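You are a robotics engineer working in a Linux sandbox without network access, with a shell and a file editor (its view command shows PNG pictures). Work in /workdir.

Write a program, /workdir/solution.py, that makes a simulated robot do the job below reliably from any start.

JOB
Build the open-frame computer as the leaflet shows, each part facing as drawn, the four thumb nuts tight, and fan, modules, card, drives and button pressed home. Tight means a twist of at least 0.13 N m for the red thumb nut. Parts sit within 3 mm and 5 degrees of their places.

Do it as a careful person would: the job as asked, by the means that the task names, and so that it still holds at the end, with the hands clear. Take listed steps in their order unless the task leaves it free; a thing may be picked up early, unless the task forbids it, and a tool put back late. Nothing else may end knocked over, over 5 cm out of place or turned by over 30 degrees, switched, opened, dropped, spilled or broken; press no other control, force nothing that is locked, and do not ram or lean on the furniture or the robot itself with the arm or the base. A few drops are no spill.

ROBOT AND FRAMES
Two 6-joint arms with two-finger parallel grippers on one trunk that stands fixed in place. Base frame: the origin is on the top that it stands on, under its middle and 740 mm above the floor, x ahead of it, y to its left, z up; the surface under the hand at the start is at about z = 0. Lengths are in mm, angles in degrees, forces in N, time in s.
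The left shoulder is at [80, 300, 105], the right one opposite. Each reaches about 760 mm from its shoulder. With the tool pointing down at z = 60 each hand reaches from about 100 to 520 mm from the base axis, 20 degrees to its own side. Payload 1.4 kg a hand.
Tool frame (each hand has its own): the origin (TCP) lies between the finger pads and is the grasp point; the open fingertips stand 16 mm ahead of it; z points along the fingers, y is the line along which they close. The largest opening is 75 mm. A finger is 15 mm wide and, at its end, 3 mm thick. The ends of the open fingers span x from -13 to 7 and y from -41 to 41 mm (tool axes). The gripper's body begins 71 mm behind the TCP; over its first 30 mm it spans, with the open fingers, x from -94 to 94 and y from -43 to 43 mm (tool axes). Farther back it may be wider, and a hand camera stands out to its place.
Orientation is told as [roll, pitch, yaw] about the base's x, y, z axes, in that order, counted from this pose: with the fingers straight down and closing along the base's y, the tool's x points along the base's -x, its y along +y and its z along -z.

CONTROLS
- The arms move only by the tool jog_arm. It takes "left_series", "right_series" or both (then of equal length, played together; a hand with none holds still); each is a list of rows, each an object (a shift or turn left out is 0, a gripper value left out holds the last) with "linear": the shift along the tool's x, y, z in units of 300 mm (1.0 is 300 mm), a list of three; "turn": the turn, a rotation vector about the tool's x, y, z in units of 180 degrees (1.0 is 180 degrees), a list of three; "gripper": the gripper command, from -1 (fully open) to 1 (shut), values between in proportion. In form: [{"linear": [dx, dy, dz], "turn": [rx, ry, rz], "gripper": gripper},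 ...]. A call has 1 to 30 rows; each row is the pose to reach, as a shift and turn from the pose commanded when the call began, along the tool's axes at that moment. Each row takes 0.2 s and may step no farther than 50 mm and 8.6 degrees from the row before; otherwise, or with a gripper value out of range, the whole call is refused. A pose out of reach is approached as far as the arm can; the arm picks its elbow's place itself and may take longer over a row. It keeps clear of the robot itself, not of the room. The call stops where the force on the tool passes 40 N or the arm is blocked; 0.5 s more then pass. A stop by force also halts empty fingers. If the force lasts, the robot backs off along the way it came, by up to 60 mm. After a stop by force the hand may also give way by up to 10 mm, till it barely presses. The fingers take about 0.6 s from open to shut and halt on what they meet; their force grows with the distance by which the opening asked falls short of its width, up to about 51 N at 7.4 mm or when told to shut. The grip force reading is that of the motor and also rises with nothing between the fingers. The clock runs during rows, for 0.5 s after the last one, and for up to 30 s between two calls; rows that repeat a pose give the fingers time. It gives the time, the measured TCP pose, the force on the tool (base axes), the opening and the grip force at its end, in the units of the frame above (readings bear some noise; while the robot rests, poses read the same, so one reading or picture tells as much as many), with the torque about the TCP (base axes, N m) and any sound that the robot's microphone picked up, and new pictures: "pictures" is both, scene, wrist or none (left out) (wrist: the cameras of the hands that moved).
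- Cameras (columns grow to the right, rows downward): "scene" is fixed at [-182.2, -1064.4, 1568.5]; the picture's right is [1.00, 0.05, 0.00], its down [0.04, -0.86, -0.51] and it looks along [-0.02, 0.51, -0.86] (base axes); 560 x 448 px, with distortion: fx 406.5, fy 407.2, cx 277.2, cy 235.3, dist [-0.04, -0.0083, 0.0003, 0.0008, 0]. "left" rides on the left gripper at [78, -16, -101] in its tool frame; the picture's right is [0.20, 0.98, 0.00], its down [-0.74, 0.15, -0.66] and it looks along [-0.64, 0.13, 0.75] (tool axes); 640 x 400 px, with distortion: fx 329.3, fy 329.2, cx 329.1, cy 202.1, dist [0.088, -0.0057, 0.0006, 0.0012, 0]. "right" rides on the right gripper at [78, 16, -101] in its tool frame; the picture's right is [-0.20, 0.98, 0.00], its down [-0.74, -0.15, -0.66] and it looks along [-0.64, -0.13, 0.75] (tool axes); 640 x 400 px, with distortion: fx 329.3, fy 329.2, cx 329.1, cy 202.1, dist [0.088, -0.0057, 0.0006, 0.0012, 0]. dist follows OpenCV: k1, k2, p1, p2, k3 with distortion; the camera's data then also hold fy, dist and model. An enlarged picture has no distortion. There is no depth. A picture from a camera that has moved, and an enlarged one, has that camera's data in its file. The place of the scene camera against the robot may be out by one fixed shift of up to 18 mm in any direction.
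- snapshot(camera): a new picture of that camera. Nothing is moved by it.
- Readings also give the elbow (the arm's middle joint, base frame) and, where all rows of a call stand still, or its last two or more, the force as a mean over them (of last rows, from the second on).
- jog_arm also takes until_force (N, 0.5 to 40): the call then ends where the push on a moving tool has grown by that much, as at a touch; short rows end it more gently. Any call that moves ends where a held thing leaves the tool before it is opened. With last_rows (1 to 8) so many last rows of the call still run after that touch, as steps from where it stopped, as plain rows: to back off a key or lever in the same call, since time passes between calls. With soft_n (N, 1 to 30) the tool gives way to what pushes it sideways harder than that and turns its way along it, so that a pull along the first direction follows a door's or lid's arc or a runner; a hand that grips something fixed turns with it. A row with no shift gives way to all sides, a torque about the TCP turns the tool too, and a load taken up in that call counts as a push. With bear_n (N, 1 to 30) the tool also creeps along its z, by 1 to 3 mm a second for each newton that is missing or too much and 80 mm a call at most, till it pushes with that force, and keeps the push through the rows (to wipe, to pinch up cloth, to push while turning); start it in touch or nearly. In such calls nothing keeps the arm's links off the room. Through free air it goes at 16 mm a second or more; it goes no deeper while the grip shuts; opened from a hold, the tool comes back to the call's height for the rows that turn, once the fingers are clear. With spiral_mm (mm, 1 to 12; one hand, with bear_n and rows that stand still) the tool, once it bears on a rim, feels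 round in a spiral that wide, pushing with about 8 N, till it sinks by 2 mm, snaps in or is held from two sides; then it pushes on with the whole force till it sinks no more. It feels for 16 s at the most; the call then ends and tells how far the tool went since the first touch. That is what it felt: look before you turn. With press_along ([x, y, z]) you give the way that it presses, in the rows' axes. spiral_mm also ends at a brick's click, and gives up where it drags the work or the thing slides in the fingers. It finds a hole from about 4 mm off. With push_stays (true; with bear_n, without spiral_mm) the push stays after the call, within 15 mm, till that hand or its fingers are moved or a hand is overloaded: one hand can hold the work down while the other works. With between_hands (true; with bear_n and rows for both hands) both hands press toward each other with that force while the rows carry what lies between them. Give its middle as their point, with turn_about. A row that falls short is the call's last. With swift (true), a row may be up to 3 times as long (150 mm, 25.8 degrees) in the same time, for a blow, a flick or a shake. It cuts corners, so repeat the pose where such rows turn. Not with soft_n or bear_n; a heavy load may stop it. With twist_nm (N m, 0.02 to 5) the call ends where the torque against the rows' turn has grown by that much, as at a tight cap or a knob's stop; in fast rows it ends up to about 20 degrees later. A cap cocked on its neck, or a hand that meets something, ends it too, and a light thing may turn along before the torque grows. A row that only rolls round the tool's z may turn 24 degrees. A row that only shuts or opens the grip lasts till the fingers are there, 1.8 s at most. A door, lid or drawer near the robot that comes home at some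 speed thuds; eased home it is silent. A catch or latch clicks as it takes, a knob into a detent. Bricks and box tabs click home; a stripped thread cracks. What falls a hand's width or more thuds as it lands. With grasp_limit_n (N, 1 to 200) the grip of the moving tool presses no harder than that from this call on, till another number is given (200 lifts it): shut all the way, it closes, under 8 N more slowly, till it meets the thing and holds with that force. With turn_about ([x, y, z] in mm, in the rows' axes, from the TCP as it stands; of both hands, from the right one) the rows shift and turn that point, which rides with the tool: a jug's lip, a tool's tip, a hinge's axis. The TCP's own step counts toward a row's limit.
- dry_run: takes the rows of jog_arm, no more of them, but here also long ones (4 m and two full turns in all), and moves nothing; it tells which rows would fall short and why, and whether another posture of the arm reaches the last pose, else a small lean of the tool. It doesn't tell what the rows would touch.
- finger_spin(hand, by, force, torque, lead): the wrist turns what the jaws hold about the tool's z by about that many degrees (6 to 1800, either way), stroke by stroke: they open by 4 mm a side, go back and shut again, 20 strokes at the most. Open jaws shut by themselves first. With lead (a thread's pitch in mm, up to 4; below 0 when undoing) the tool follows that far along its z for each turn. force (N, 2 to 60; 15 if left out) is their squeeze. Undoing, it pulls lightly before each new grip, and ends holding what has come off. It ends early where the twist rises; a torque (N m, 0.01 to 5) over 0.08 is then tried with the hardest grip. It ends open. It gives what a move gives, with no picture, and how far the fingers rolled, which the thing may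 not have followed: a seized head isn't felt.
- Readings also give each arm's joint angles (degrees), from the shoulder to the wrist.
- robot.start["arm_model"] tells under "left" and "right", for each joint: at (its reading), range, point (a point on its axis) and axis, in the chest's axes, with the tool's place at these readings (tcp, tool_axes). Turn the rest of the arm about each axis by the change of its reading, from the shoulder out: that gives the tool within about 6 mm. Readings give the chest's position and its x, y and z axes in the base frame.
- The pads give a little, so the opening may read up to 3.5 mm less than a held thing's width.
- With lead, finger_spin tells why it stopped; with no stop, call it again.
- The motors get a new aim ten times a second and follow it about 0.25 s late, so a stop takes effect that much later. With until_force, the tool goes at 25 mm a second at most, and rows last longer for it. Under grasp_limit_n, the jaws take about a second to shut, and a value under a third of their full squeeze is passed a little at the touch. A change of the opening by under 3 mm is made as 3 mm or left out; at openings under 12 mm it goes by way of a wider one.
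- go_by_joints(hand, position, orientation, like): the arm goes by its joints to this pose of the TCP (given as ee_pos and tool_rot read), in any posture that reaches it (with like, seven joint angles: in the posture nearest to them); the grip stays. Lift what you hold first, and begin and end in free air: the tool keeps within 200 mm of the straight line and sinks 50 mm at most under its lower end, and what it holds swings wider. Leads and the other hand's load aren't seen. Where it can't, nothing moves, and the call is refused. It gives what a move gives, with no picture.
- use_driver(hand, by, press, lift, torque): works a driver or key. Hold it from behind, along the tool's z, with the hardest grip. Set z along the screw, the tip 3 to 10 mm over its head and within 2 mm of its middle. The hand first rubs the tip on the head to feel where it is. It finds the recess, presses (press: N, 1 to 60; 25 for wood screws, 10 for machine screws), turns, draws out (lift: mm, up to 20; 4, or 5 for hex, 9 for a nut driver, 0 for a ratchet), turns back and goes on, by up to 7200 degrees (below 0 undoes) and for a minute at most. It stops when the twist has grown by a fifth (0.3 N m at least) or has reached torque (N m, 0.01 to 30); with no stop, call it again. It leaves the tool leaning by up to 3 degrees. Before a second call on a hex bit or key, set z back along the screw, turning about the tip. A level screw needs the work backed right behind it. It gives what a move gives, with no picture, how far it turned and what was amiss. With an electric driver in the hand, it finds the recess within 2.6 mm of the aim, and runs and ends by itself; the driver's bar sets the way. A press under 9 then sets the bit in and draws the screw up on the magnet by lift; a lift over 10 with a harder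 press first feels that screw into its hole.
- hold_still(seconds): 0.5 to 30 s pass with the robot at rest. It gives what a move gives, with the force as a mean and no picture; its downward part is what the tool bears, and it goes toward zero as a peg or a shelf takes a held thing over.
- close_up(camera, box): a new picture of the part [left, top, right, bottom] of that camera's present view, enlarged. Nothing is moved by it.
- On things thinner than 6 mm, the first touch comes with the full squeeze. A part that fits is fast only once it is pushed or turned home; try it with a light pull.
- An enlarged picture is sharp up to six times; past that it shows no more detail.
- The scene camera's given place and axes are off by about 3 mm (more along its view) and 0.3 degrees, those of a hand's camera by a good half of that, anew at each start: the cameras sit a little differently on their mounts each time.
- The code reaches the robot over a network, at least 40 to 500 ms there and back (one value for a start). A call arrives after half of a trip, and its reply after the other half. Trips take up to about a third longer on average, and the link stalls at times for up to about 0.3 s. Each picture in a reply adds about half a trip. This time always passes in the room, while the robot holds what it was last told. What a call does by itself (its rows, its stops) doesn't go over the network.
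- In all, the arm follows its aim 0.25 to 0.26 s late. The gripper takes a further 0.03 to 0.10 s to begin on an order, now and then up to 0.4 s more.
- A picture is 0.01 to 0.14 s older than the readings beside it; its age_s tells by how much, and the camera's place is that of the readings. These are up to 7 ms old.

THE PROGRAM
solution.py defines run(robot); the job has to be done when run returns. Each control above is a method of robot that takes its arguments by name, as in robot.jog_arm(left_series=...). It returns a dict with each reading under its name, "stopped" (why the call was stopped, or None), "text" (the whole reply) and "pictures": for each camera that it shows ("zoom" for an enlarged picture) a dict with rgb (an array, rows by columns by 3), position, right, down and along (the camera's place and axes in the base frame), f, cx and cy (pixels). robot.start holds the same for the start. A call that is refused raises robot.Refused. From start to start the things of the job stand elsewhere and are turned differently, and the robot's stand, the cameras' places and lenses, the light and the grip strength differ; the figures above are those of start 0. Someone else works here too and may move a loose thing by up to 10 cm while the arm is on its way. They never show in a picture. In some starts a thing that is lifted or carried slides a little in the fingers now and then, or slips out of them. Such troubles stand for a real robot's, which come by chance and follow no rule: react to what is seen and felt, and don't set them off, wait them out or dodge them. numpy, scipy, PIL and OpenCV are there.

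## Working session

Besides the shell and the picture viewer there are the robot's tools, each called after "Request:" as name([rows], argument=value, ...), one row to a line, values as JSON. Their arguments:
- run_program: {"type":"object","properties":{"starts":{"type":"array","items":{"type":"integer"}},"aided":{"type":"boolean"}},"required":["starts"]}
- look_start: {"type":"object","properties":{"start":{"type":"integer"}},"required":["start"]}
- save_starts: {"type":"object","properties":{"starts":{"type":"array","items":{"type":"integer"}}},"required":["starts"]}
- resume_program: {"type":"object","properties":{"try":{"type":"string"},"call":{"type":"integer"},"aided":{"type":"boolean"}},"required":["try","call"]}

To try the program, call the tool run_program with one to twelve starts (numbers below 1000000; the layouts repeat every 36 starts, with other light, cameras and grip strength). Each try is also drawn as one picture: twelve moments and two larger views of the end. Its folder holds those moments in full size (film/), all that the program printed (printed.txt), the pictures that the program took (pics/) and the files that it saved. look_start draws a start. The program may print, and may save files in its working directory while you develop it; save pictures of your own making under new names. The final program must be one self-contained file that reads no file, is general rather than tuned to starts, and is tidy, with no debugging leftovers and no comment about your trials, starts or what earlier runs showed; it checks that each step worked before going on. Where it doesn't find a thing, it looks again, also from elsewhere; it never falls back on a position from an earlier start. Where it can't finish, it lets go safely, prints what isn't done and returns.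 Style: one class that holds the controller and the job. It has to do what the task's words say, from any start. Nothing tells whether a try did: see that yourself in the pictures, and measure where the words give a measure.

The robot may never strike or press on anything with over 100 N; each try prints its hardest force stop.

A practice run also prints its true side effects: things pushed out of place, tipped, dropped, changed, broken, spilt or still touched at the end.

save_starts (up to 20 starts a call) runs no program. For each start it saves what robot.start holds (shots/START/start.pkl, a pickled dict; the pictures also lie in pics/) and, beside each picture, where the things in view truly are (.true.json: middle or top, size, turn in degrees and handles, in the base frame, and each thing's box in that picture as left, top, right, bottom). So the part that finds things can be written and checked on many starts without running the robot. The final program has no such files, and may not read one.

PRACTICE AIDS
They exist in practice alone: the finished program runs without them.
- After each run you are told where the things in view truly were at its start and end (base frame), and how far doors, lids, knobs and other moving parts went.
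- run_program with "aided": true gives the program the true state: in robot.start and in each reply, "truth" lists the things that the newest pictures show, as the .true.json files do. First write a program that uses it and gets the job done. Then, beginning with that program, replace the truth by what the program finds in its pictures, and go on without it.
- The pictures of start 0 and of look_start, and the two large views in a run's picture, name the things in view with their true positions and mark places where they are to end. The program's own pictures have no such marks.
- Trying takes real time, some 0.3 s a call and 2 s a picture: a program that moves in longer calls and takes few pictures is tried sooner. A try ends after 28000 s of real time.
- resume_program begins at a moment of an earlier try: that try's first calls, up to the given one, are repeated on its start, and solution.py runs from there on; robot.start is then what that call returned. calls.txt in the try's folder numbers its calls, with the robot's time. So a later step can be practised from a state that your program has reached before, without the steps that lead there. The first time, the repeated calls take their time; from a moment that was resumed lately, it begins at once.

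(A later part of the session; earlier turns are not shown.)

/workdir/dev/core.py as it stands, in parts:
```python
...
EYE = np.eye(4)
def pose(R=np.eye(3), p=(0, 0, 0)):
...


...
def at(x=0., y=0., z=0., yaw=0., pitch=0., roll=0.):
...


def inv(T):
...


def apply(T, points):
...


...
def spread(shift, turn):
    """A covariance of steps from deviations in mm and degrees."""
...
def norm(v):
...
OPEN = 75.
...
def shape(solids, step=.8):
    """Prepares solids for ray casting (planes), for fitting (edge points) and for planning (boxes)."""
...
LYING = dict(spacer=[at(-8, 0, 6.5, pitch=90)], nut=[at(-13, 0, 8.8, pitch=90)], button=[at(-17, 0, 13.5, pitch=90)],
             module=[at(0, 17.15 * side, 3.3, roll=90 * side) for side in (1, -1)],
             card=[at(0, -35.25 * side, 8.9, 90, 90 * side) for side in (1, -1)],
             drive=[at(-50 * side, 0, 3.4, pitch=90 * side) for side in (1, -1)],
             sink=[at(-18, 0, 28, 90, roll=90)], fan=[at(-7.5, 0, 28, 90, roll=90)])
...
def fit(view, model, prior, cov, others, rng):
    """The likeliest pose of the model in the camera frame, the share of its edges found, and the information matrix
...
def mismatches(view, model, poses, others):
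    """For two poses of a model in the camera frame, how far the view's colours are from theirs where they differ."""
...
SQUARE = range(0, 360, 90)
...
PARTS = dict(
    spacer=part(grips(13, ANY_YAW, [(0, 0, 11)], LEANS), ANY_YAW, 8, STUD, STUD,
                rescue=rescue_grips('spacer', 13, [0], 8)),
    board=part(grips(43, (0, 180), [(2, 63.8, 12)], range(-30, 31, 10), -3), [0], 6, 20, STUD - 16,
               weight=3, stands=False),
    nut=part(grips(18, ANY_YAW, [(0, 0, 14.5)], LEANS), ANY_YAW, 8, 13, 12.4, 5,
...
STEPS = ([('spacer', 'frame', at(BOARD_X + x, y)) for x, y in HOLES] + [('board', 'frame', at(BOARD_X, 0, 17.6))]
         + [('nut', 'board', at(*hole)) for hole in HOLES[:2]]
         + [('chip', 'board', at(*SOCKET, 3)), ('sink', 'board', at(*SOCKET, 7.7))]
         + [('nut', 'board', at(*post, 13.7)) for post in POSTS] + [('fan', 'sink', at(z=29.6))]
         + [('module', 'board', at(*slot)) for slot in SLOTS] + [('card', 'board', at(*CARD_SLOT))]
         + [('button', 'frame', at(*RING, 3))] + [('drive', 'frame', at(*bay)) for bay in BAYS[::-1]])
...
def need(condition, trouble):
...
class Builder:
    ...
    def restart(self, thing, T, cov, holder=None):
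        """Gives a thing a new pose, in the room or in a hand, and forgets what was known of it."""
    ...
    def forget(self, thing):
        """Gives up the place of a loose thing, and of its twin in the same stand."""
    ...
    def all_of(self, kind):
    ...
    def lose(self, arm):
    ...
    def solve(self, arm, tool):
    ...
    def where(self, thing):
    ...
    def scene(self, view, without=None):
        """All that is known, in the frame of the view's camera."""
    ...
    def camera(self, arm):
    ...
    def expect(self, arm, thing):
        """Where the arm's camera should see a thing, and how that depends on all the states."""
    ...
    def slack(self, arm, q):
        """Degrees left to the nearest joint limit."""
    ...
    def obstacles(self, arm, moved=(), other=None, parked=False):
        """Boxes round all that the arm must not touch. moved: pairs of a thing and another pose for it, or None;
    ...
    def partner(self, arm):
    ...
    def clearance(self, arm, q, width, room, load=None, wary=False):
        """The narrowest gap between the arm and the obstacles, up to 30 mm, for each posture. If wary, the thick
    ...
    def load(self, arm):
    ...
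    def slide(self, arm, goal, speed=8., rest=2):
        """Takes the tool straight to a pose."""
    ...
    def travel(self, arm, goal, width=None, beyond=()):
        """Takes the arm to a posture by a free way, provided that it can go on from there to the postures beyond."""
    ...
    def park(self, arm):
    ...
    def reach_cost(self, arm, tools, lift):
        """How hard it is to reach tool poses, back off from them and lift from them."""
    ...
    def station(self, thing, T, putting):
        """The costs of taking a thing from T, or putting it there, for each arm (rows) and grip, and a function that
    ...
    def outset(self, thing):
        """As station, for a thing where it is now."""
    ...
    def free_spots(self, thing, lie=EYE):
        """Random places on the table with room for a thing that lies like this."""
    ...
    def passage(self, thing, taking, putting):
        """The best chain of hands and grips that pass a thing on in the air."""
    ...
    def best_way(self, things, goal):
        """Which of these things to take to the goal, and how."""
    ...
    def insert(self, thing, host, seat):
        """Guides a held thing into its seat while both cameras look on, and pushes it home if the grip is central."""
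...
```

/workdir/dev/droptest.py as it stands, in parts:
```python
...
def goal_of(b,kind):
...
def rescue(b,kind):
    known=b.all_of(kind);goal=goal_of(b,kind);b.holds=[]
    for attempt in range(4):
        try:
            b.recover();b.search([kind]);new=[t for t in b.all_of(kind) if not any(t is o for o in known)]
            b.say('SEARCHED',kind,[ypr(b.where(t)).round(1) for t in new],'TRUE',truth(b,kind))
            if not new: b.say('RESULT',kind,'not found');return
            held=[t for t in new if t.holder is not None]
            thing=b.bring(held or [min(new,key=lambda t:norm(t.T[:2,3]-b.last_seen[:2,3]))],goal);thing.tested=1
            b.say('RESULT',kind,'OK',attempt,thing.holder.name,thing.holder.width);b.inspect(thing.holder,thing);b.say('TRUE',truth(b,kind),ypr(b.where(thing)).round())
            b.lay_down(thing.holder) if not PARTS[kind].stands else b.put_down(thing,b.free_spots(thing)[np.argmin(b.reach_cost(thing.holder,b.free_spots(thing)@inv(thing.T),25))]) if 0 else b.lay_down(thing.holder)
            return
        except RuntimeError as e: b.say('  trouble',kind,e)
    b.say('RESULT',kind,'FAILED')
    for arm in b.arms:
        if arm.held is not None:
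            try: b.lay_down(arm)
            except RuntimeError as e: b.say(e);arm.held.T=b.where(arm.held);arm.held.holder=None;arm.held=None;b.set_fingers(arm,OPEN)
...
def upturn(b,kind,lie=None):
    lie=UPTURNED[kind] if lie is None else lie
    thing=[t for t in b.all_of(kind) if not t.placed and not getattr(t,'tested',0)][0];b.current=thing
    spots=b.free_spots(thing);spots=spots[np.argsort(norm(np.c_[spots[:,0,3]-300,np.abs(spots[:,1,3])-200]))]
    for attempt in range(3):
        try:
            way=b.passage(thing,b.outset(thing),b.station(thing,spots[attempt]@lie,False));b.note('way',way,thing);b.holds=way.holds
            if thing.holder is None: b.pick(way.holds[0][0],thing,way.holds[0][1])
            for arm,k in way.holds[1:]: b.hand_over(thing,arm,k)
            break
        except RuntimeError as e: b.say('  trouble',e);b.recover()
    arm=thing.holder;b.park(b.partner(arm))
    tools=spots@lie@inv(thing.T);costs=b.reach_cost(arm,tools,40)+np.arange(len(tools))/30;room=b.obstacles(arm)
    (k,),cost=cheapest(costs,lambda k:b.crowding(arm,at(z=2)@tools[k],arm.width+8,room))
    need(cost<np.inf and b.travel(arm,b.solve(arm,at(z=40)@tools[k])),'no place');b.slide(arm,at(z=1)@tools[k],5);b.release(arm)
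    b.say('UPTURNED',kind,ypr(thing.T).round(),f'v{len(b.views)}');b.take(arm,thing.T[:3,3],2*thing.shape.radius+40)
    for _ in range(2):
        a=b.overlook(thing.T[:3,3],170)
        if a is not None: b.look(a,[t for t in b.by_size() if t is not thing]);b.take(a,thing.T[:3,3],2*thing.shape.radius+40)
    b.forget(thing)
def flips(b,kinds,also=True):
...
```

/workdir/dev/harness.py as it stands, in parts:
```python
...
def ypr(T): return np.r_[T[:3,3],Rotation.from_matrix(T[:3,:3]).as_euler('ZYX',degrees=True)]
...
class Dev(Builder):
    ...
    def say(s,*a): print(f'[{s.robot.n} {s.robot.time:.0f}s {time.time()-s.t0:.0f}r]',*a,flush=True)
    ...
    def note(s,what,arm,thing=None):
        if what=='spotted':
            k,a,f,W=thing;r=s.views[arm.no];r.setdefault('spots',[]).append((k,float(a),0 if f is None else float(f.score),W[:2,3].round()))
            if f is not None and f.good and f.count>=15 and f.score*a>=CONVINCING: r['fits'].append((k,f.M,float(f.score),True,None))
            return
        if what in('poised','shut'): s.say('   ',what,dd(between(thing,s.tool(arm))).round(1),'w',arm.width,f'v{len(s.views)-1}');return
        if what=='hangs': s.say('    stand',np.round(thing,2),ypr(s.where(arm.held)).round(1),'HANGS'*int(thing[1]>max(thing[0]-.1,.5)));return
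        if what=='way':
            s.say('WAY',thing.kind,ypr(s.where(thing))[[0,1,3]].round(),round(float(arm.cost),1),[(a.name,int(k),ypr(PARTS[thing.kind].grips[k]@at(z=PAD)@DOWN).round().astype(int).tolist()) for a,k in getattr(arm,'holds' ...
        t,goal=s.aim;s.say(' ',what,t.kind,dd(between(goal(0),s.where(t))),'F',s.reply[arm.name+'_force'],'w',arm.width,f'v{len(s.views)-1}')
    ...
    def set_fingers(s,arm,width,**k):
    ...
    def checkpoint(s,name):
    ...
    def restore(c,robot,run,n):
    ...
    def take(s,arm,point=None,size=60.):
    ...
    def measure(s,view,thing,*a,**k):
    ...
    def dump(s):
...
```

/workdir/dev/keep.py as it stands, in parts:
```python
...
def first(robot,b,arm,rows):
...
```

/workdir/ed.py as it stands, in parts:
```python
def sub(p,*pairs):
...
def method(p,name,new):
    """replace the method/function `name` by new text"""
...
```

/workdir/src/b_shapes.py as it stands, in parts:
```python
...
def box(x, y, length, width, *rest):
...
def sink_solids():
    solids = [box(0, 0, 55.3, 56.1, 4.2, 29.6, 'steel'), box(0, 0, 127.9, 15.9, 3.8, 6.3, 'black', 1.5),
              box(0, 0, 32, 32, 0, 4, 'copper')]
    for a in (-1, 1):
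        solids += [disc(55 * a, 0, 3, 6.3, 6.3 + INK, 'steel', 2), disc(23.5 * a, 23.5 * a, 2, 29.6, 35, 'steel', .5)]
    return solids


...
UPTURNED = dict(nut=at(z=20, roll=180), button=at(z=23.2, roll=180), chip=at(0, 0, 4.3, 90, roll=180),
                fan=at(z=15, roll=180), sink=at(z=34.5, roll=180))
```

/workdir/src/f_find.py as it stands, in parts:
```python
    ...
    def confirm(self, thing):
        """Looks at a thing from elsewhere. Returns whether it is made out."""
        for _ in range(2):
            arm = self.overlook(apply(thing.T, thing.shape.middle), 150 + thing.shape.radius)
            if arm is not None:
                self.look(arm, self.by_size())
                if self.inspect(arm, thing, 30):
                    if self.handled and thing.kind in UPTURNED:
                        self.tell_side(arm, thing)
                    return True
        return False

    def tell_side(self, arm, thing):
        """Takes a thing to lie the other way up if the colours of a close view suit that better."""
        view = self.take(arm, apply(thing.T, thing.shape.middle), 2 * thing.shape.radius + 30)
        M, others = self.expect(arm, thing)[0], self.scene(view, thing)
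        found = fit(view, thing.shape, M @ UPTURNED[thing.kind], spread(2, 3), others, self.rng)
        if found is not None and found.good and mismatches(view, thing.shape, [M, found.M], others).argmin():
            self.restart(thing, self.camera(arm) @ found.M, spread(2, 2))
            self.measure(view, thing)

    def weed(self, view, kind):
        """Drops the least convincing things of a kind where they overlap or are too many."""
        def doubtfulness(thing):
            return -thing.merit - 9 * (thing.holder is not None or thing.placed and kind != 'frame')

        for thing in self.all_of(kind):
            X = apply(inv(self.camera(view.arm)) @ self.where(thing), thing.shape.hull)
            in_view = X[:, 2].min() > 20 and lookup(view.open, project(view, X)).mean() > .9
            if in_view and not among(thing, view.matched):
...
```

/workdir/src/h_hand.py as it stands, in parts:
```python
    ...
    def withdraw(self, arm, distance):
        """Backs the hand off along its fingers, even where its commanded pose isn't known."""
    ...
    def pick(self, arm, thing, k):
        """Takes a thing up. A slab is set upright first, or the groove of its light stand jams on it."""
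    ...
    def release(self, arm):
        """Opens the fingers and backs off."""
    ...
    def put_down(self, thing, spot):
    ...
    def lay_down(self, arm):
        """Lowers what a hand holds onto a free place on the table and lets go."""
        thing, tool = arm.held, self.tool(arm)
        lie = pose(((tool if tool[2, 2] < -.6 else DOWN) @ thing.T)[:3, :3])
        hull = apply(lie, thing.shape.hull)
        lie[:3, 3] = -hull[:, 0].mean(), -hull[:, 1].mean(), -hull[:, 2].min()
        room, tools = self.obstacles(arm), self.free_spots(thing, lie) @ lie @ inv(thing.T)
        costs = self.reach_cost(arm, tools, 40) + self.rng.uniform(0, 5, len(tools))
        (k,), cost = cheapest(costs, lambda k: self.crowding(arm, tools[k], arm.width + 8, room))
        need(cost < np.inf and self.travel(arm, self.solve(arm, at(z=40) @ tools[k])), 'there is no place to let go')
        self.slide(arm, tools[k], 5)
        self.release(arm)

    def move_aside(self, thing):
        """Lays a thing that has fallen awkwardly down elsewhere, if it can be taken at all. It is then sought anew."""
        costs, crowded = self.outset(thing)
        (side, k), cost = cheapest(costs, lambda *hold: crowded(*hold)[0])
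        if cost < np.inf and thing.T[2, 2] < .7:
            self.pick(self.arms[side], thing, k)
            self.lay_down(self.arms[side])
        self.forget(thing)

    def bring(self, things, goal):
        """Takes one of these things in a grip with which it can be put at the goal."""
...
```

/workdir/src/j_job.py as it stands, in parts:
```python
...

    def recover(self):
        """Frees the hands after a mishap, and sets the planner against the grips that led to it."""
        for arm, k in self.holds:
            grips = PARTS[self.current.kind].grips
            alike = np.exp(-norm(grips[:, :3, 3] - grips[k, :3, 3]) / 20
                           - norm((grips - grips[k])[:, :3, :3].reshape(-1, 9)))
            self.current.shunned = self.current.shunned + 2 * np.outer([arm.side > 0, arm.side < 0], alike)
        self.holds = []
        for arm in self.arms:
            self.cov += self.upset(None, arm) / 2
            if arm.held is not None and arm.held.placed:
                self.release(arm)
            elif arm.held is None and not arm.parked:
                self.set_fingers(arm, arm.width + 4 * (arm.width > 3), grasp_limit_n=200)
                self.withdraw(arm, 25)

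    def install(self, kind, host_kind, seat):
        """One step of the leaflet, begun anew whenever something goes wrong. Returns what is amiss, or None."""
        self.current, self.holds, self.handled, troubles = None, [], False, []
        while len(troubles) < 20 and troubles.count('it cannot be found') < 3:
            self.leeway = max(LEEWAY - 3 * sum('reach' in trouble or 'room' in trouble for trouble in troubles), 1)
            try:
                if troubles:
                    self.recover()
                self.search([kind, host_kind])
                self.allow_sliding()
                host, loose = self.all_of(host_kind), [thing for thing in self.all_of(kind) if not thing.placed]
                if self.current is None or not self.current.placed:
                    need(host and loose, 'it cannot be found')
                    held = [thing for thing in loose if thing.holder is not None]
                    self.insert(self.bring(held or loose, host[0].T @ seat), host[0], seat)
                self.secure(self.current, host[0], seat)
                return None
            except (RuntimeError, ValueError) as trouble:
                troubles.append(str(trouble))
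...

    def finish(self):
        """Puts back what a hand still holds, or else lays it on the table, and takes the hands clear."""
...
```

```bash
cd /workdir && python - <<'EOF'
from ed import *
sub('src/b_shapes.py',("box(0, 0, 55.3, 56.1, 4.2, 29.6, 'steel')","box(0, 0, 55.3, 56.1, 6.2, 29.6, 'steel')"),("box(0, 0, 32, 32, 0, 4, 'copper')","box(0, 0, 32, 32, 0, 3.8, 'copper')"))
sub('src/f_find.py',("""        if found is not None and found.good and mismatches(view, thing.shape, [M, found.M], others).argmin():
            self.restart(thing, self.camera(arm) @ found.M, spread(2, 2))
            self.measure(view, thing)
""","""        if all(one is not None and one.good for one in fits):
            merits = [one.score for one in fits] / mismatches(view, thing.shape, [one.M for one in fits], others)
            self.note('side', arm, merits)
            if merits[1] > 1.1 * merits[0]:
                self.restart(thing, self.camera(arm) @ fits[1].M, spread(2, 2))
                self.measure(view, thing)
"""),("""        found = fit(view, thing.shape, M @ UPTURNED[thing.kind], spread(2, 3), others, self.rng)
""","""        fits = [fit(view, thing.shape, M @ T, spread(2, 3), others, self.rng) for T in (EYE, UPTURNED[thing.kind])]
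"""))
sub('dev/harness.py',("        if what=='hangs':","        if what=='side': s.say('    side',thing,f'v{len(s.views)-1}');return\n        if what=='hangs':"))
sub('dev/droptest.py',("    for attempt in range(3):\n        try:\n            way=b.passage(thing,b.outset(thing),b.station(thing,spots[attempt]@lie,False));b.note('way',way,thing);b.holds=way.holds",
"    for attempt in range(3):\n        try:\n            cands=[spots[np.argmin(norm(spots[:,:2,3]-[300,y]))] for y in(-300,300,0)];way=min((b.passage(thing,b.outset(thing),b.station(thing,c@lie,False)) for c in cands),key=lambda w:w.cost);b.note('way',way,thing);need(way.cost<np.inf,'no chain');b.holds=way.holds"),
("    arm=thing.holder;b.park(b.partner(arm))\n","    arm=thing.holder;need(arm is not None,'not held');b.park(b.partner(arm))\n"))
EOF
./mk.sh; cat > solution.py <<'EOF'
import sys; sys.path.insert(0,'/workdir/dev')
from droptest import *
def run(robot):
    b=Dev.restore(robot,'055_start126',275)
    for k in ('fan','sink'): rescue(b,k)
    b.checkpoint('both')
    flips(b,[(k,None) for k in ('button','nut','chip')])
EOF
```

```text
(no output)
```

Request:
resume_program(try="055_start126", call=275, aided=true)

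```text
start 126: the program ran to its end; ended at 1295 s after 519 calls; force stops 0; side effects: none; picture: runs/056_start126/film.png
truly, at the start (base frame, mm): open frame middle [310.0, -45.0, 23.0], turned -92.0 degrees; green motherboard middle [286.0, 256.0, 36.0], turned -88.0 degrees; white spacer middle [469.0, -325.0, 8.0], turned 53.0 degrees; white spacer middle [374.0, -461.0, 8.0], turned 85.0 degrees; cpu chip middle [388.0, -273.0, 16.0], turned -54.0 degrees; red thumb nut middle [429.0, -445.0, 10.0], turned -129.0 degrees; red thumb nut middle [536.0, -320.0, 10.0], turned 28.0 degrees; heat sink fan middle [549.0, 385.0, 8.0], turned 19.0 degrees; ram module middle [444.0, 238.0, 21.0], turned -87.0 degrees; ram module middle [482.0, 240.0, 21.0], turned -87.0 degrees; graphics card middle [341.0, -525.0, 42.0], turned -94.0 degrees; solid-state drive middle [312.0, 421.0, 54.0], turned -108.0 degrees; solid-state drive middle [324.0, 459.0, 54.0], turned -108.0 degrees; chip stand middle [388.0, -273.0, 7.0], turned -54.0 degrees; module stand middle [463.0, 239.0, 5.0], turned -87.0 degrees; drive stand middle [318.0, 440.0, 11.0], turned -108.0 degrees
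truly, at the end (base frame, mm): open frame middle [310.0, -45.0, 23.0], turned -92.0 degrees; green motherboard middle [286.0, 256.0, 36.0], turned -88.0 degrees; white spacer middle [469.0, -325.0, 8.0], turned 53.0 degrees; cpu chip middle [187.0, 422.0, 2.0], turned -47.0 degrees; red thumb nut middle [536.0, -320.0, 10.0], turned 28.0 degrees; heat sink fan middle [455.0, 401.0, 8.0], turned 20.0 degrees; ram module middle [444.0, 238.0, 21.0], turned -87.0 degrees; ram module middle [482.0, 240.0, 21.0], turned -87.0 degrees; graphics card middle [341.0, -525.0, 42.0], turned -94.0 degrees; solid-state drive middle [312.0, 421.0, 54.0], turned -108.0 degrees; solid-state drive middle [324.0, 459.0, 54.0], turned -108.0 degrees; drive stand middle [318.0, 440.0, 11.0], turned -108.0 degrees; card stand middle [344.0, -526.0, 8.0], turned -94.0 degrees; chip stand middle [388.0, -273.0, 7.0], turned -54.0 degrees; module stand middle [463.0, 239.0, 5.0], turned -87.0 degrees
```

```bash
cd /workdir && cut -c1-240 runs/056_start126/log.txt | grep -v "poised"
```

```text
[289 439s 16r]     side [2.14 0.64] v3
[289 439s 16r] SEARCHED fan [array([ 209.7, -280. ,   15.1,  136.2,    0.1,  180. ])] TRUE []
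[289 439s 19r] WAY fan [ 210. -280.  136.] 16.0 [('right', 309, [0, 0, 5, 90, 0, -180]), ('left', 5, [0, 0, 10, 0, -20, 0])] 
[302 464s 29r]     shut [ 1.5  0.7  1.7 -0.5  1.3 -0.1] w 54.8 v7
[326 502s 50r]     shut [-0.9  0.4 -0.3  0.   0.3 -0.4] w 54.8 v13
[330 506s 53r] RESULT fan OK 0 left 54.8
[331 506s 54r] TRUE [([376.0, 73.0, 235.0], -8.0, 86)] [359.  73. 236.  11.  75. -72.]
[352 544s 73r]     side [1.94 0.52] v20
[352 544s 73r] SEARCHED sink [array([ 281.3, -306.9,   34.7,   73.7,    5.5,  174.3])] TRUE [([294.0, -313.0, 17.0], 73.0, 173)]
[352 544s 74r] WAY sink [ 281. -307.   74.] 16.1 [('right', 105, [0, 0, 12, 0, 10, 180]), ('left', 43, [0, 0, 23, -90, -20, 0])] 
[369 570s 82r]     shut [ 0.6  2.2  2.9 -1.1  0.5  0.2] w 55.6 v24
[391 607s 103r]     shut [-0.2  1.2 -0.3  0.5  0.3 -0. ] w 55.4 v30
[395 611s 106r] RESULT sink OK 0 left 55.4
[396 611s 107r] TRUE [([250.0, -34.0, 310.0], -2.0, 85)] [236. -46. 308.  -1. -32. -84.]
[396 611s 107r]   trouble sink there is no place to let go
[398 616s 109r] SEARCHED sink [array([237. , -45.8, 307.6,  -1. , -32.1, -84.3])] TRUE [([250.0, -34.0, 310.0], -2.0, 85)]
[398 616s 109r] WAY sink [237. -46.  -1.] 3.6 [('left', 43, [0, 0, 23, -90, -20, 0])] 
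[398 616s 109r] RESULT sink OK 1 left 55.4
[399 616s 110r] TRUE [([250.0, -34.0, 309.0], -2.0, 85)] [236. -46. 308.  -1. -32. -84.]
[406 634s 116r] CHECKPOINT both
[406 634s 126r] WAY button [  85. -415. -172.] 19.0 [('right', 113, [0, 0, 24, 120, 30, 0]), ('left', 428, [0, 0, 3, 45, 10, 180])] 
[424 673s 137r]     shut [ 0.6 -0.  -0.5 -0.2  0.1  0.3] w 24.8 v38
[444 705s 153r]     shut [-0.8  1.   0.3 -0.2  0.1 -0.3] w 19.3 v44
[459 733s 163r] UPTURNED button [138. 136.  25. -93.   0. 180.] v47
[471 753s 172r] CHECKPOINT upturned button
[483 771s 184r] SEARCHED button [array([ 137.7,  137.7,   23.4,  108.9,    0.1, -179.8])] TRUE []
[483 771s 197r] WAY button [138. 138. 109.] 16.7 [('left', 401, [0, 0, 3, -180, 10, -180]), ('right', 239, [0, 0, 23, -90, -10, 0])] 
[494 801s 206r]     shut [ 0.4  0.  -0.6 -0.1  0.1 -0.2] w 19.3 v59
[518 837s 224r]     shut [ 0.2  0.6 -0.9 -0.1  0.6  0.3] w 25.2 v65
[522 840s 227r] RESULT button OK 0 right 25.2
[523 840s 228r] TRUE [([381.0, 25.0, 305.0], 7.0, 97)] [ 365.   45.  307. -177.  -36.  -99.]
[530 859s 234r] CHECKPOINT rescued button
[530 859s 240r] WAY nut [ 420. -439.  -37.] 18.0 [('right', 84, [0, 0, 14, 90, 0, 0]), ('left', 402, [0, 0, 4, -180, 0, -180])] 
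[547 890s 250r]     shut [ 0.8 -0.6 -1.2  0.2 -0.1 -0. ] w 16.8 v72
[567 921s 265r]     shut [ 0.2  0.3  0.9  0.4 -0.7  0.2] w 16.8 v78
[582 949s 276r] UPTURNED nut [149. 163.  22.  98.   0. 180.] v81
[593 960s 284r] CHECKPOINT upturned nut
[606 983s 296r]     side [1.61 0.35] v89
[606 983s 296r] SEARCHED nut [array([146.8, 164. ,  20. , -32. ,  -0. , 180. ])] TRUE [([165.0, 159.0, 10.0], -172.0, 180), ([536.0, -320.0, 10.0], 28.0, 0)]
[606 983s 307r] WAY nut [147. 164. -32.] 18.7 [('left', 366, [0, 0, 4, 0, 0, 180]), ('right', 85, [0, 0, 15, 90, 10, 0])] 
[618 1012s 316r]     shut [-0.4 -0.4 -1.  -0.  -0.   0.3] w 16.8 v93
[638 1042s 333r]     shut [-0.8 -0.   0.2  0.1 -1.5 -0.5] w 16.8 v99
[642 1046s 335r] RESULT nut OK 0 right 16.8
[643 1046s 336r] TRUE [([260.0, -74.0, 312.0], 180.0, 80)] [245. -57. 309.  16. -61.  68.]
[650 1063s 343r] CHECKPOINT rescued nut
[650 1063s 343r] WAY chip [ 375. -266.  -53.] 16.5 [('right', 5, [0, 0, 8, 0, 0, 0]), ('left', 66, [0, 0, -3, -90, 0, 180])] 
[666 1087s 352r]     fingers 32.9 -> 32.8 F [1.5, -0.3, -0.4] z 18.8
[668 1089s 353r]     fingers 28.5 -> 31.1 F [-3.1, -0.3, 3.3] z 16.6
[669 1090s 353r]     shut [ 0.6 -0.3 -0.9  0.4  0.3  0. ] w 30.7 v106
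[693 1127s 371r]     shut [ 0.8  1.2  0.1 -0.2 -0.1 -0. ] w 36.3 v112
[708 1156s 385r] UPTURNED chip [ 142. -125.    6.  -74.    0. -180.] v115
[719 1171s 392r] CHECKPOINT upturned chip
[732 1192s 402r] SEARCHED chip [array([ 140.7, -125.8,    4.3,  -74.5,   -0. , -180. ])] TRUE [([156.0, -132.0, 2.0], -75.0, 180)]
[732 1192s 402r] WAY chip [ 141. -126.  -75.] 17.6 [('right', 66, [0, 0, -3, -90, 0, 180]), ('left', 3, [0, 0, 9, 0, -10, 0])] 
[749 1222s 412r]     shut [ 0.4  1.4  0.  -0.2  0.5  0.3] w 36.3 v127
[770 1253s 428r]     fingers 32.9 -> 32.8 F [-0.7, -0.3, -1.1] z 320.7
[772 1256s 429r]     fingers 28.5 -> 31.1 F [1.1, 2.1, 1.1] z 321.1
[773 1256s 429r]     shut [-0.8  1.3 -1.   0.1 -0.7 -0.4] w 30.7 v133
[777 1260s 432r] RESULT chip OK 0 left 30.7
[778 1260s 433r] TRUE [([252.0, 37.0, 321.0], -8.0, 79)] [234.  43. 321.  -8. -10. -79.]
[785 1277s 439r] CHECKPOINT rescued chip
[794 1295s 443r] times {'jog_arm': 211, 'go_by_joints': 27, 'dry_run': 8, 'snapshot': 19, 'close_up': 60, 'route': 7, 'fit': 33}
```

```bash
cd /workdir && plain=1 python see.py 056_start126 3 .8 115 117 119-123 125 132
```

```text
(no output)
```

View /tmp/m.png

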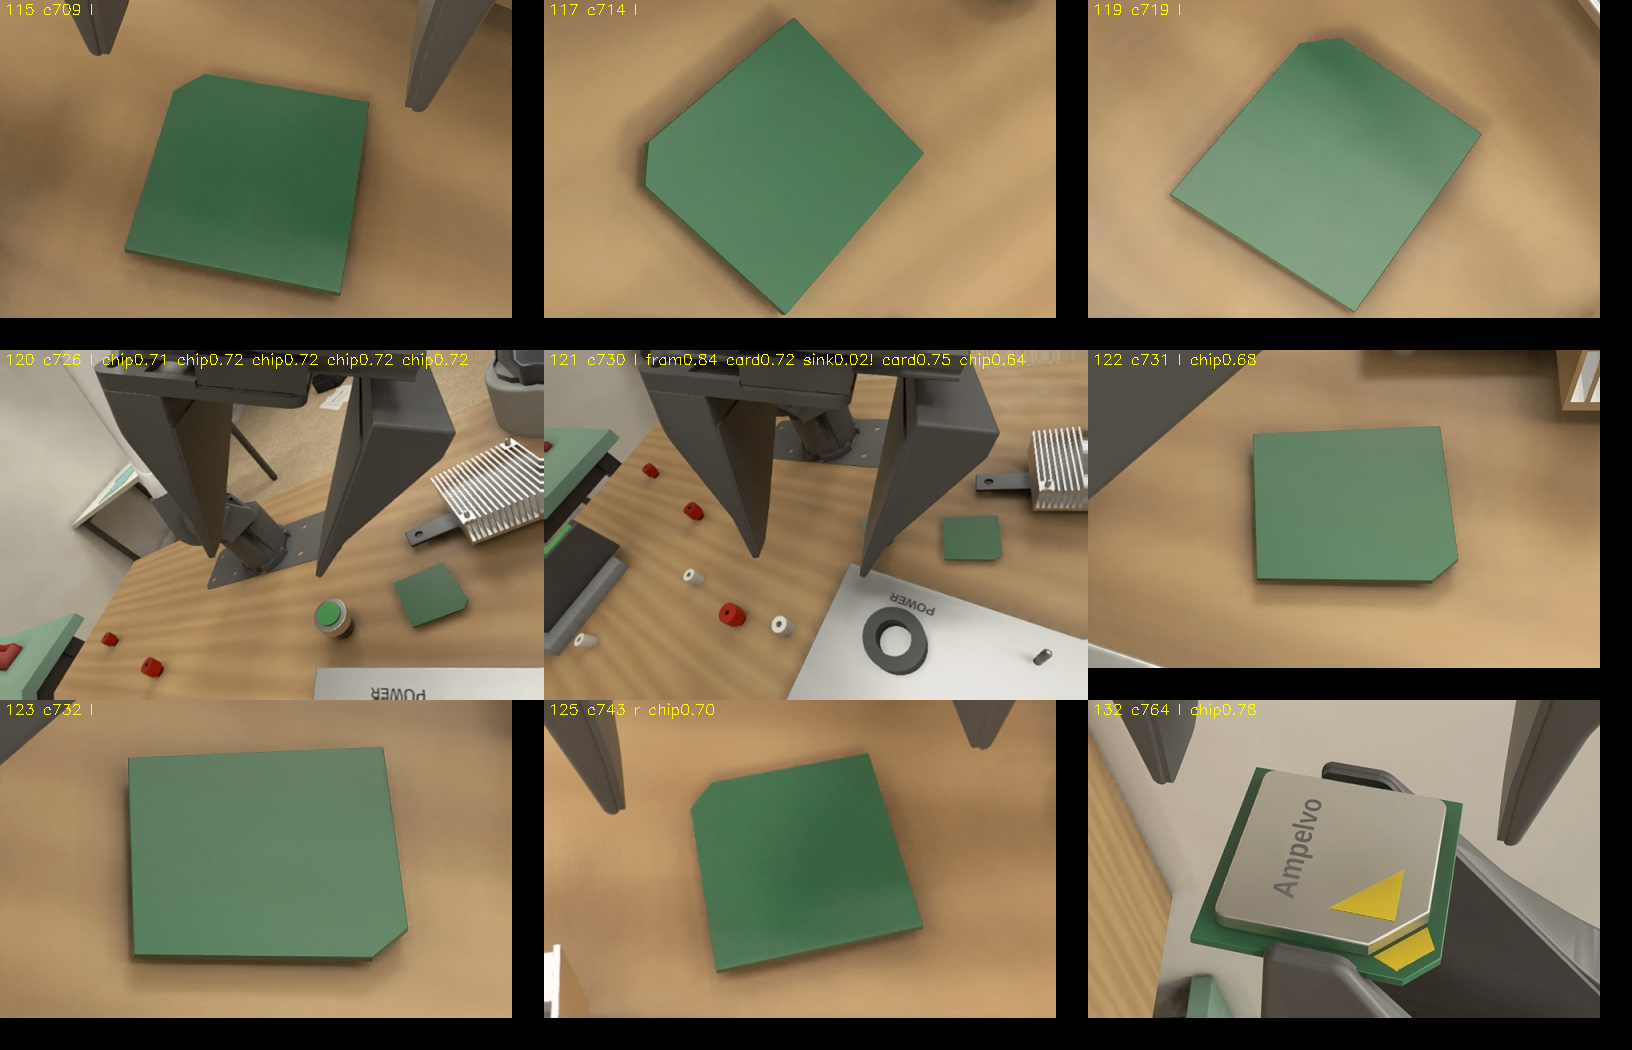

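```bash
cd /workdir && python - <<'EOF'
from ed import *
method('src/f_find.py','tell_side','''
    def tell_side(self, arm, thing):
        """Takes a thing to lie the other way up, or the chip to lie another way round, if a close view suits that."""
        def better(first, second):
            merits = [first.score, second.score] / mismatches(view, thing.shape, [first.M, second.M], others)
            self.note('side', arm, merits)
            return second if merits[1] > 1.1 * merits[0] else first

        view = self.take(arm, apply(thing.T, thing.shape.middle), 2 * thing.shape.radius + 30)
        M, others = self.expect(arm, thing)[0], self.scene(view, thing)
        turns = [EYE, UPTURNED[thing.kind]] + [at(yaw=yaw) for yaw in SQUARE[1:] if thing.kind == 'chip']
        fits = [fit(view, thing.shape, M @ turn, spread(2, 3), others, self.rng) for turn in turns]
        best = functools.reduce(better, [one for one in fits if one and one.good] or fits[:1])
        if best is not fits[0]:
            self.restart(thing, self.camera(arm) @ best.M, spread(2, 2))
            self.measure(view, thing)
''')
sub('src/h_hand.py',('''        """Lowers what a hand holds onto a free place on the table and lets go."""
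''','''        """Lowers what a hand holds onto a free place on the table and lets go. The thing is then sought anew."""
        self.park(self.partner(arm))
'''),("""        self.slide(arm, tools[k], 5)
        self.release(arm)
""","""        self.slide(arm, tools[k], 5)
        self.release(arm)
        self.forget(thing)
"""),('''        """Lays a thing that has fallen awkwardly down elsewhere, if it can be taken at all. It is then sought anew."""''','''        """Lays a thing that has fallen awkwardly down elsewhere or, if it cannot be taken, gives up its place."""'''),
("""            self.lay_down(self.arms[side])
        self.forget(thing)
""","""            self.lay_down(self.arms[side])
        else:
            self.forget(thing)
"""))
sub('src/j_job.py',('''    def recover(self):
        """Frees the hands after a mishap, and sets the planner against the grips that led to it."""
''','''    def recover(self, afresh=False):
        """Frees the hands after a mishap, and sets the planner against the grips that led to it. To start afresh, a
        held thing that might have been taken the wrong way up is laid down."""
'''),("""                self.withdraw(arm, 25)

    def install""","""                self.withdraw(arm, 25)
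        for arm in self.arms:
            if afresh and arm.held is not None and arm.held.kind in UPTURNED:
                self.lay_down(arm)

    def install"""),("                    self.recover()\n","                    self.recover(len(troubles) % 6 == 0)\n"))
sub('dev/droptest.py',("b.lay_down(thing.holder) if not PARTS[kind].stands else b.put_down(thing,b.free_spots(thing)[np.argmin(b.reach_cost(thing.holder,b.free_spots(thing)@inv(thing.T),25))]) if 0 else b.lay_down(thing.holder)","b.lay_down(thing.holder);b.things.append(thing)"))
EOF
cat >> dev/droptest.py <<'EOF'
def tumble(b,kind,rng,where=None,lie=None):
    """lets a part fall from a hand that is turned far over"""
    goal=goal_of(b,kind);way,thing=b.best_way([t for t in b.all_of(kind) if not t.placed],goal);arm,k=way.holds[0];b.current=thing;b.holds=way.holds
    b.pick(arm,thing,k);b.park(b.partner(arm));room=b.obstacles(arm)
    spots=b.free_spots(thing) if where is None else [b.all_of('frame')[0].T@at(*rng.uniform([-110,-50],[60,50])) for _ in range(100)]
    for S in list(spots)*30:
        R=Rotation.random(1,rng).as_matrix()[0]
        if not -.7<R[2,2]<.1: continue
        T=pose(R,S[:3,3]+[0,0,rng.uniform(90,150)])@inv(thing.T);q=b.solve(arm,T)
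        if b.slack(arm,q)>8 and S[0,3]>180 and b.clearance(arm,q,OPEN,room,b.load(arm))[0]>15 and b.travel(arm,q): break
    else: b.say('no drop place')
    b.say('DROP',kind,ypr(b.where(thing)).round())
    try: b.set_fingers(arm,OPEN);b.withdraw(arm,40);b.set_fingers(arm,0)
    except RuntimeError as e: b.say(e)
    if arm.held is not None:
        try: b.lose(arm)
        except RuntimeError: pass
def tumbles(b,plan,seed):
    rng=np.random.default_rng(seed);Dev.handled=property(lambda s:True,lambda s,v:None)
    try:
        for n,how in plan:
            kind=STEPS[n][0];b.done=n
            try:
                if how=='side': upturn(b,kind,LYING[kind][0])
                elif how=='up': upturn(b,kind)
                elif how: tumble(b,kind,rng,None if how=='table' else 1)
            except RuntimeError as e: b.say('could not drop',kind,e)
            b.holds=[];b.recover();b.checkpoint('dropped '+kind)
            if b.install(*STEPS[n]) is not None: break
        b.finish()
    except Exception:
        import traceback;traceback.print_exc(file=sys.stdout)
    finally: b.dump()
EOF
./mk.sh; cat > solution.py <<'EOF'
import sys; sys.path.insert(0,'/workdir/dev')
from droptest import *
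def run(robot):
    b=Dev.restore(robot,'052_start126',703)
    tumbles(b,[(7,'up'),(8,'side'),(11,'frame'),(15,'table')],1)
EOF
python -c "
import sys;sys.path.insert(0,'dev')
from harness import *
print([(i,s[0]) for i,s in enumerate(STEPS)])"
```

```text
[(0, 'spacer'), (1, 'spacer'), (2, 'spacer'), (3, 'spacer'), (4, 'board'), (5, 'nut'), (6, 'nut'), (7, 'chip'), (8, 'sink'), (9, 'nut'), (10, 'nut'), (11, 'fan'), (12, 'module'), (13, 'module'), (14, 'card'), (15, 'button'), (16, 'drive'), (17, 'drive')]
```

Request:
resume_program(try="052_start126", call=703, aided=true)

```text
start 126: the program ran to its end; ended at 2097 s after 620 calls; force stops 0; side effects: none; picture: runs/057_start126/film.png
truly, at the start (base frame, mm): open frame middle [310.0, -45.0, 23.0], turned -92.0 degrees; green motherboard middle [286.0, 256.0, 36.0], turned -88.0 degrees; white spacer middle [469.0, -325.0, 8.0], turned 53.0 degrees; white spacer middle [374.0, -461.0, 8.0], turned 85.0 degrees; cpu chip middle [388.0, -273.0, 16.0], turned -54.0 degrees; red thumb nut middle [429.0, -445.0, 10.0], turned -129.0 degrees; red thumb nut middle [536.0, -320.0, 10.0], turned 28.0 degrees; heat sink fan middle [549.0, 385.0, 8.0], turned 19.0 degrees; ram module middle [444.0, 238.0, 21.0], turned -87.0 degrees; ram module middle [482.0, 240.0, 21.0], turned -87.0 degrees; graphics card middle [341.0, -525.0, 42.0], turned -94.0 degrees; solid-state drive middle [312.0, 421.0, 54.0], turned -108.0 degrees; solid-state drive middle [324.0, 459.0, 54.0], turned -108.0 degrees; chip stand middle [388.0, -273.0, 7.0], turned -54.0 degrees; module stand middle [463.0, 239.0, 5.0], turned -87.0 degrees; drive stand middle [318.0, 440.0, 11.0], turned -108.0 degrees
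truly, at the end (base frame, mm): open frame middle [310.0, -45.0, 23.0], turned -92.0 degrees; green motherboard middle [312.0, 7.0, 48.0], turned -92.0 degrees; cpu chip middle [319.0, -16.0, 39.0], turned -92.0 degrees; heat sink middle [288.0, -4.0, 58.0], turned 51.0 degrees; red thumb nut middle [386.0, -90.0, 44.0], turned -143.0 degrees; heat sink fan middle [327.0, -22.0, 67.0], turned -104.0 degrees; ram module middle [444.0, 238.0, 21.0], turned -87.0 degrees; ram module middle [482.0, 240.0, 21.0], turned -87.0 degrees; graphics card middle [341.0, -525.0, 42.0], turned -94.0 degrees; solid-state drive middle [311.0, 421.0, 54.0], turned -108.0 degrees; solid-state drive middle [322.0, 456.0, 54.0], turned -108.0 degrees; drive stand middle [318.0, 440.0, 11.0], turned -108.0 degrees; card stand middle [344.0, -526.0, 8.0], turned -94.0 degrees; motherboard rest middle [286.0, 256.0, 10.0], turned -88.0 degrees; chip stand middle [388.0, -273.0, 7.0], turned -54.0 degrees; module stand middle [463.0, 239.0, 5.0], turned -87.0 degrees
```

```bash
cd /workdir && cut -c1-240 runs/057_start126/log.txt | grep -v "poised"
```

```text
[703 1120s 1r] WAY chip [ 377. -266.  -53.] 16.8 [('right', 5, [0, 0, 8, 0, 0, 0]), ('left', 48, [0, 0, -3, 90, 0, 180])] 
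[716 1140s 8r]     fingers 32.9 -> 33.0 F [0.4, -0.6, -0.4] z 18.5
[718 1143s 9r]     fingers 28.5 -> 31.1 F [-3.4, -0.2, 2.7] z 16.3
[719 1144s 10r]     shut [ 1.1 -1.1 -0.7  0.8  0.1 -0.3] w 30.7 v3
[738 1173s 25r]     shut [ 0.9  0.4 -0.1 -0.   0.   0.1] w 36.3 v9
[753 1202s 39r] UPTURNED chip [155. 178.   5.   8.   0. 180.] v12
[766 1219s 48r] CHECKPOINT dropped chip
[778 1244s 60r]     side [19.46  0.25] v20
[778 1244s 60r]     side [1.6  0.52] v20
[778 1244s 60r]     side [1.02 0.74] v20
[778 1244s 60r]     side [1.04 0.72] v20
[778 1244s 60r] WAY chip [153. 179.   8.] 17.6 [('left', 48, [0, 0, -3, 90, 0, 180]), ('right', 25, [0, 0, 9, 180, -10, 0])] 
chip: it is not where it was seen
[801 1276s 78r]     side [0.72 0.64] v28
[801 1276s 79r]     side [0.53 1.11] v28
[801 1276s 79r]     side [1.1  0.56] v28
[801 1276s 79r] WAY chip [134. 254.   8.] 17.6 [('left', 58, [0, 0, -3, 0, -10, 180]), ('right', 14, [0, 0, 9, 90, -10, 0])] 
[813 1294s 86r]     shut [-1.1 -0.7 -0.8 -0.1  0.9 -0.5] w 36.3 v32
[833 1326s 104r]     fingers 32.9 -> 33.0 F [-0.2, -0.2, -1.1] z 203.8
[835 1329s 105r]     fingers 28.5 -> 31.1 F [1.2, -1.8, 0.2] z 203.9
[836 1330s 106r]     shut [-1.1 -0.8 -0.  -0.3 -0.9 -1.4] w 30.9 v38
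[868 1377s 135r]   settled chip [-0.48  0.45  8.29  0.23  0.04  0.35] F [0.1, -0.4, 0.8] w 30.9 v50
[871 1380s 138r]   dipped chip [ 0.06 -0.25  0.35 -0.47 -0.79  0.38] F [-2.8, -2.9, 2.9] w 30.9 v52
[874 1385s 142r]   down chip [-0.13 -0.04  0.26 -0.45 -0.75  0.4 ] F [-2.7, -3.5, 2.4] w 30.9 v54
[878 1390s 145r]   released chip [-0.15  0.09  0.08  0.   -0.08  0.6 ] F [-1.6, -1.0, -1.0] w 38.9 v56
[878 1390s 145r] DONE chip est [-0.15  0.09  0.08  0.   -0.08  0.6 ] true [] False
[878 1390s 145r] CHECKPOINT chip
[878 1390s 147r] WAY sink [ 98. -88. 106.] 17.1 [('right', 3, [0, 0, 23, 0, -30, 0]), ('left', 90, [0, 12, 18, -90, 85, -180])] 
[895 1420s 158r]     shut [-0.4 -0.1  0.2 -0.1 -0.5  0.1] w 55.4 v60
[914 1451s 176r]     shut [-1.3  1.1 -0.4 -0.2 -0.3  0.3] w 55.4 v66
[929 1481s 189r] UPTURNED sink [ 416.  402.   31. -162.    0.   90.] v69
[942 1499s 197r] CHECKPOINT dropped sink
[952 1512s 208r] WAY sink [ 416.  402. -162.] 24.1 [('left', 81, [0, 14, 18, 90, 50, 0])] 
[969 1542s 221r]     shut [ 2.5 -0.2  3.4  0.  -1.  -0.4] w 55.4 v81
[1002 1590s 257r]   settled sink [-1.14 -0.05 21.11  0.39  0.13  0.01] F [-0.3, -1.2, -1.6] w 55.4 v94
[1005 1593s 260r]   dipped sink [ 1.21  0.62  6.72  1.16 -1.99 -0.06] F [-0.3, 1.2, -1.1] w 55.4 v96
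[1009 1599s 269r]   down sink [ 0.78 -0.82  0.21 -0.98  0.15  0.1 ] F [-0.7, -1.1, 0.9] w 55.4 v98
[1013 1604s 274r]   released sink [ 0.47 -1.08  0.03 -0.13  0.21 -0.11] F [1.0, 1.6, 0.0] w 61.5 v100
[1013 1604s 274r] DONE sink est [ 0.47 -1.08  0.03 -0.13  0.21 -0.11] true [] False
[1013 1604s 274r] CHECKPOINT sink
[1031 1638s 287r]     shut [ 0.2  0.   0.9 -0.5  0.1  0.4] w 54.8 v104
[1037 1655s 296r] DROP fan [ 287.  -93.  141. -113.  -15.   94.]
[1042 1663s 300r] CHECKPOINT dropped fan
[1060 1699s 333r]     side [1.2  0.66] v111
[1060 1699s 334r] WAY fan [ 259. -216.   21.] 1.2 [('right', 177, [0, 0, 10, -90, -15, 0])] 
[1077 1726s 344r]     shut [-0.2 -0.8  0.   0.3 -0.2  0.1] w 54.8 v115
[1099 1759s 368r]   settled fan [-0.2  -0.35 11.97 -0.09 -0.08  0.39] F [-0.2, -1.0, -0.3] w 54.8 v124
[1102 1762s 373r]   dipped fan [ 0.39  0.09  1.37  1.1  -1.19  0.31] F [-3.1, -1.9, 1.3] w 54.8 v126
[1106 1772s 382r]   down fan [ 1.54 -0.81 -0.12  0.6  -2.78  0.08] F [-2.0, -1.1, 3.2] w 54.8 v128
[1120 1786s 399r]   settled fan [-0.6   0.02 12.24 -0.41 -0.18  0.06] F [-0.8, -0.9, -1.5] w 54.8 v138
[1123 1789s 404r]   dipped fan [ 0.78 -0.36  0.53  0.74 -1.6   0.08] F [-3.0, -3.4, 1.3] w 54.8 v140
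[1127 1799s 414r]   down fan [ 0.69 -0.18 -0.5   0.26 -3.15 -0.28] F [-1.3, -0.7, 3.3] w 54.8 v142
[1131 1804s 420r]   released fan [ 0.68 -0.17 -0.5   0.26 -3.14 -0.28] F [0.0, -0.2, 0.8] w 63.0 v144
fan: it is not where it was seen
fan: it is not where it was seen
fan: it is not where it was seen
fan: it is not where it was seen
fan: it is not where it was seen
fan: it is not where it was seen
fan: it is not where it was seen
fan: it is not where it was seen
fan: it is not where it was seen
fan: it is not where it was seen
fan: it is not where it was seen
fan: it is not where it was seen
fan: it is not where it was seen
fan: it is not where it was seen
fan: it is not where it was seen
fan: it is not where it was seen
fan: it is not where it was seen
fan: it is not where it was seen
fan: it is not where it was seen
fan: it is not where it was seen
[1318 2082s 622r] GAVE UP fan est [-2.64  1.66 -0.43 -0.26  3.12 -0.3 ] true [] False
[1318 2082s 622r] CHECKPOINT fan
[1323 2097s 625r] times {'go_by_joints': 29, 'dry_run': 9, 'jog_arm': 245, 'snapshot': 33, 'close_up': 107, 'route': 5, 'fit': 155}
```

View /workdir/runs/057_start126/film.png

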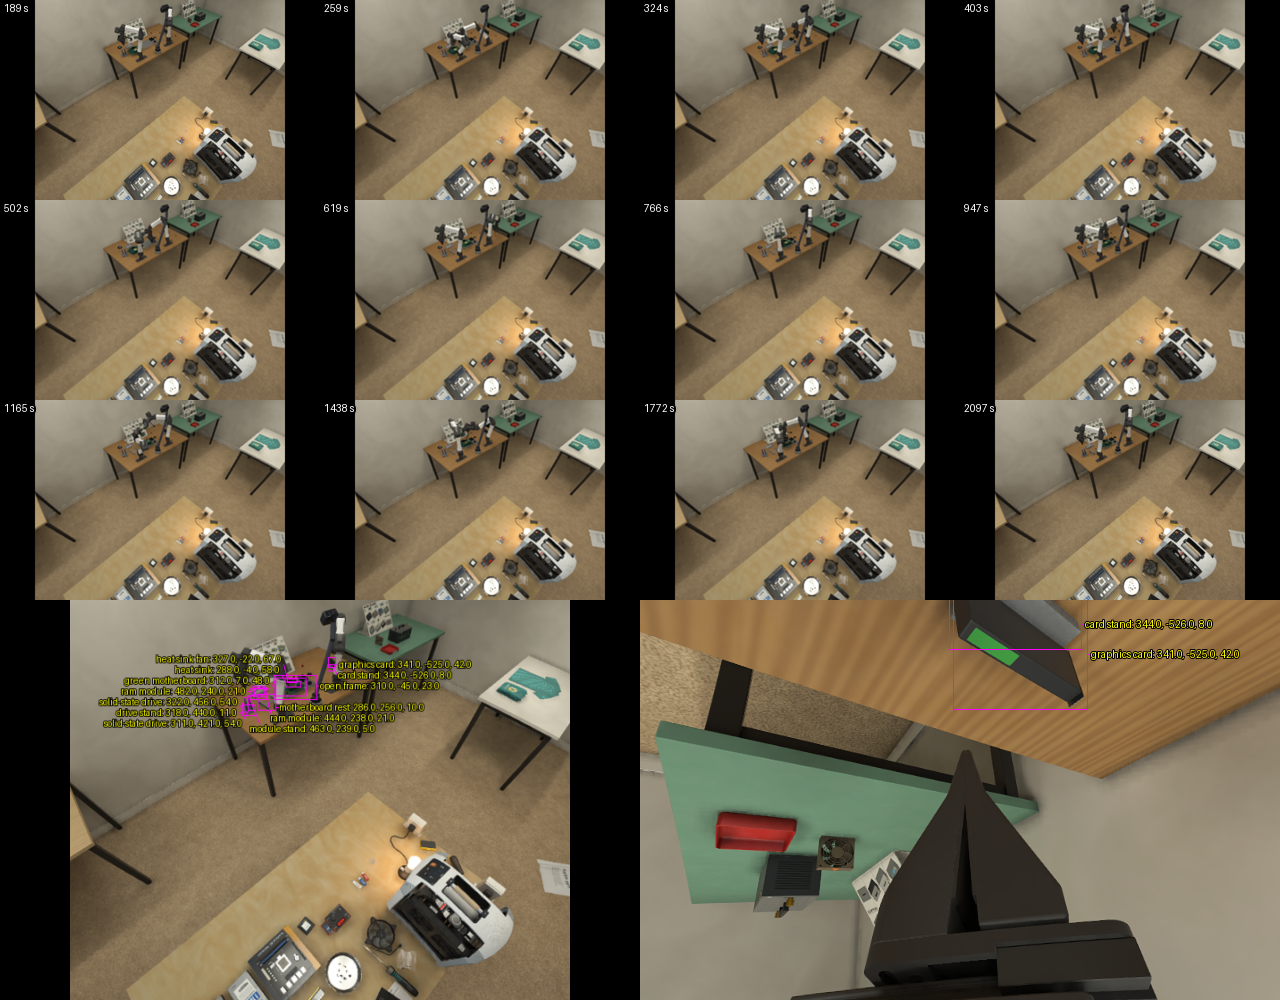

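```bash
cd /workdir && python see.py 057_start126 4 .62 99 100 106 108 119 120 123 124 128 141 142 143 144 146 147 150
```

```text
(no output)
```

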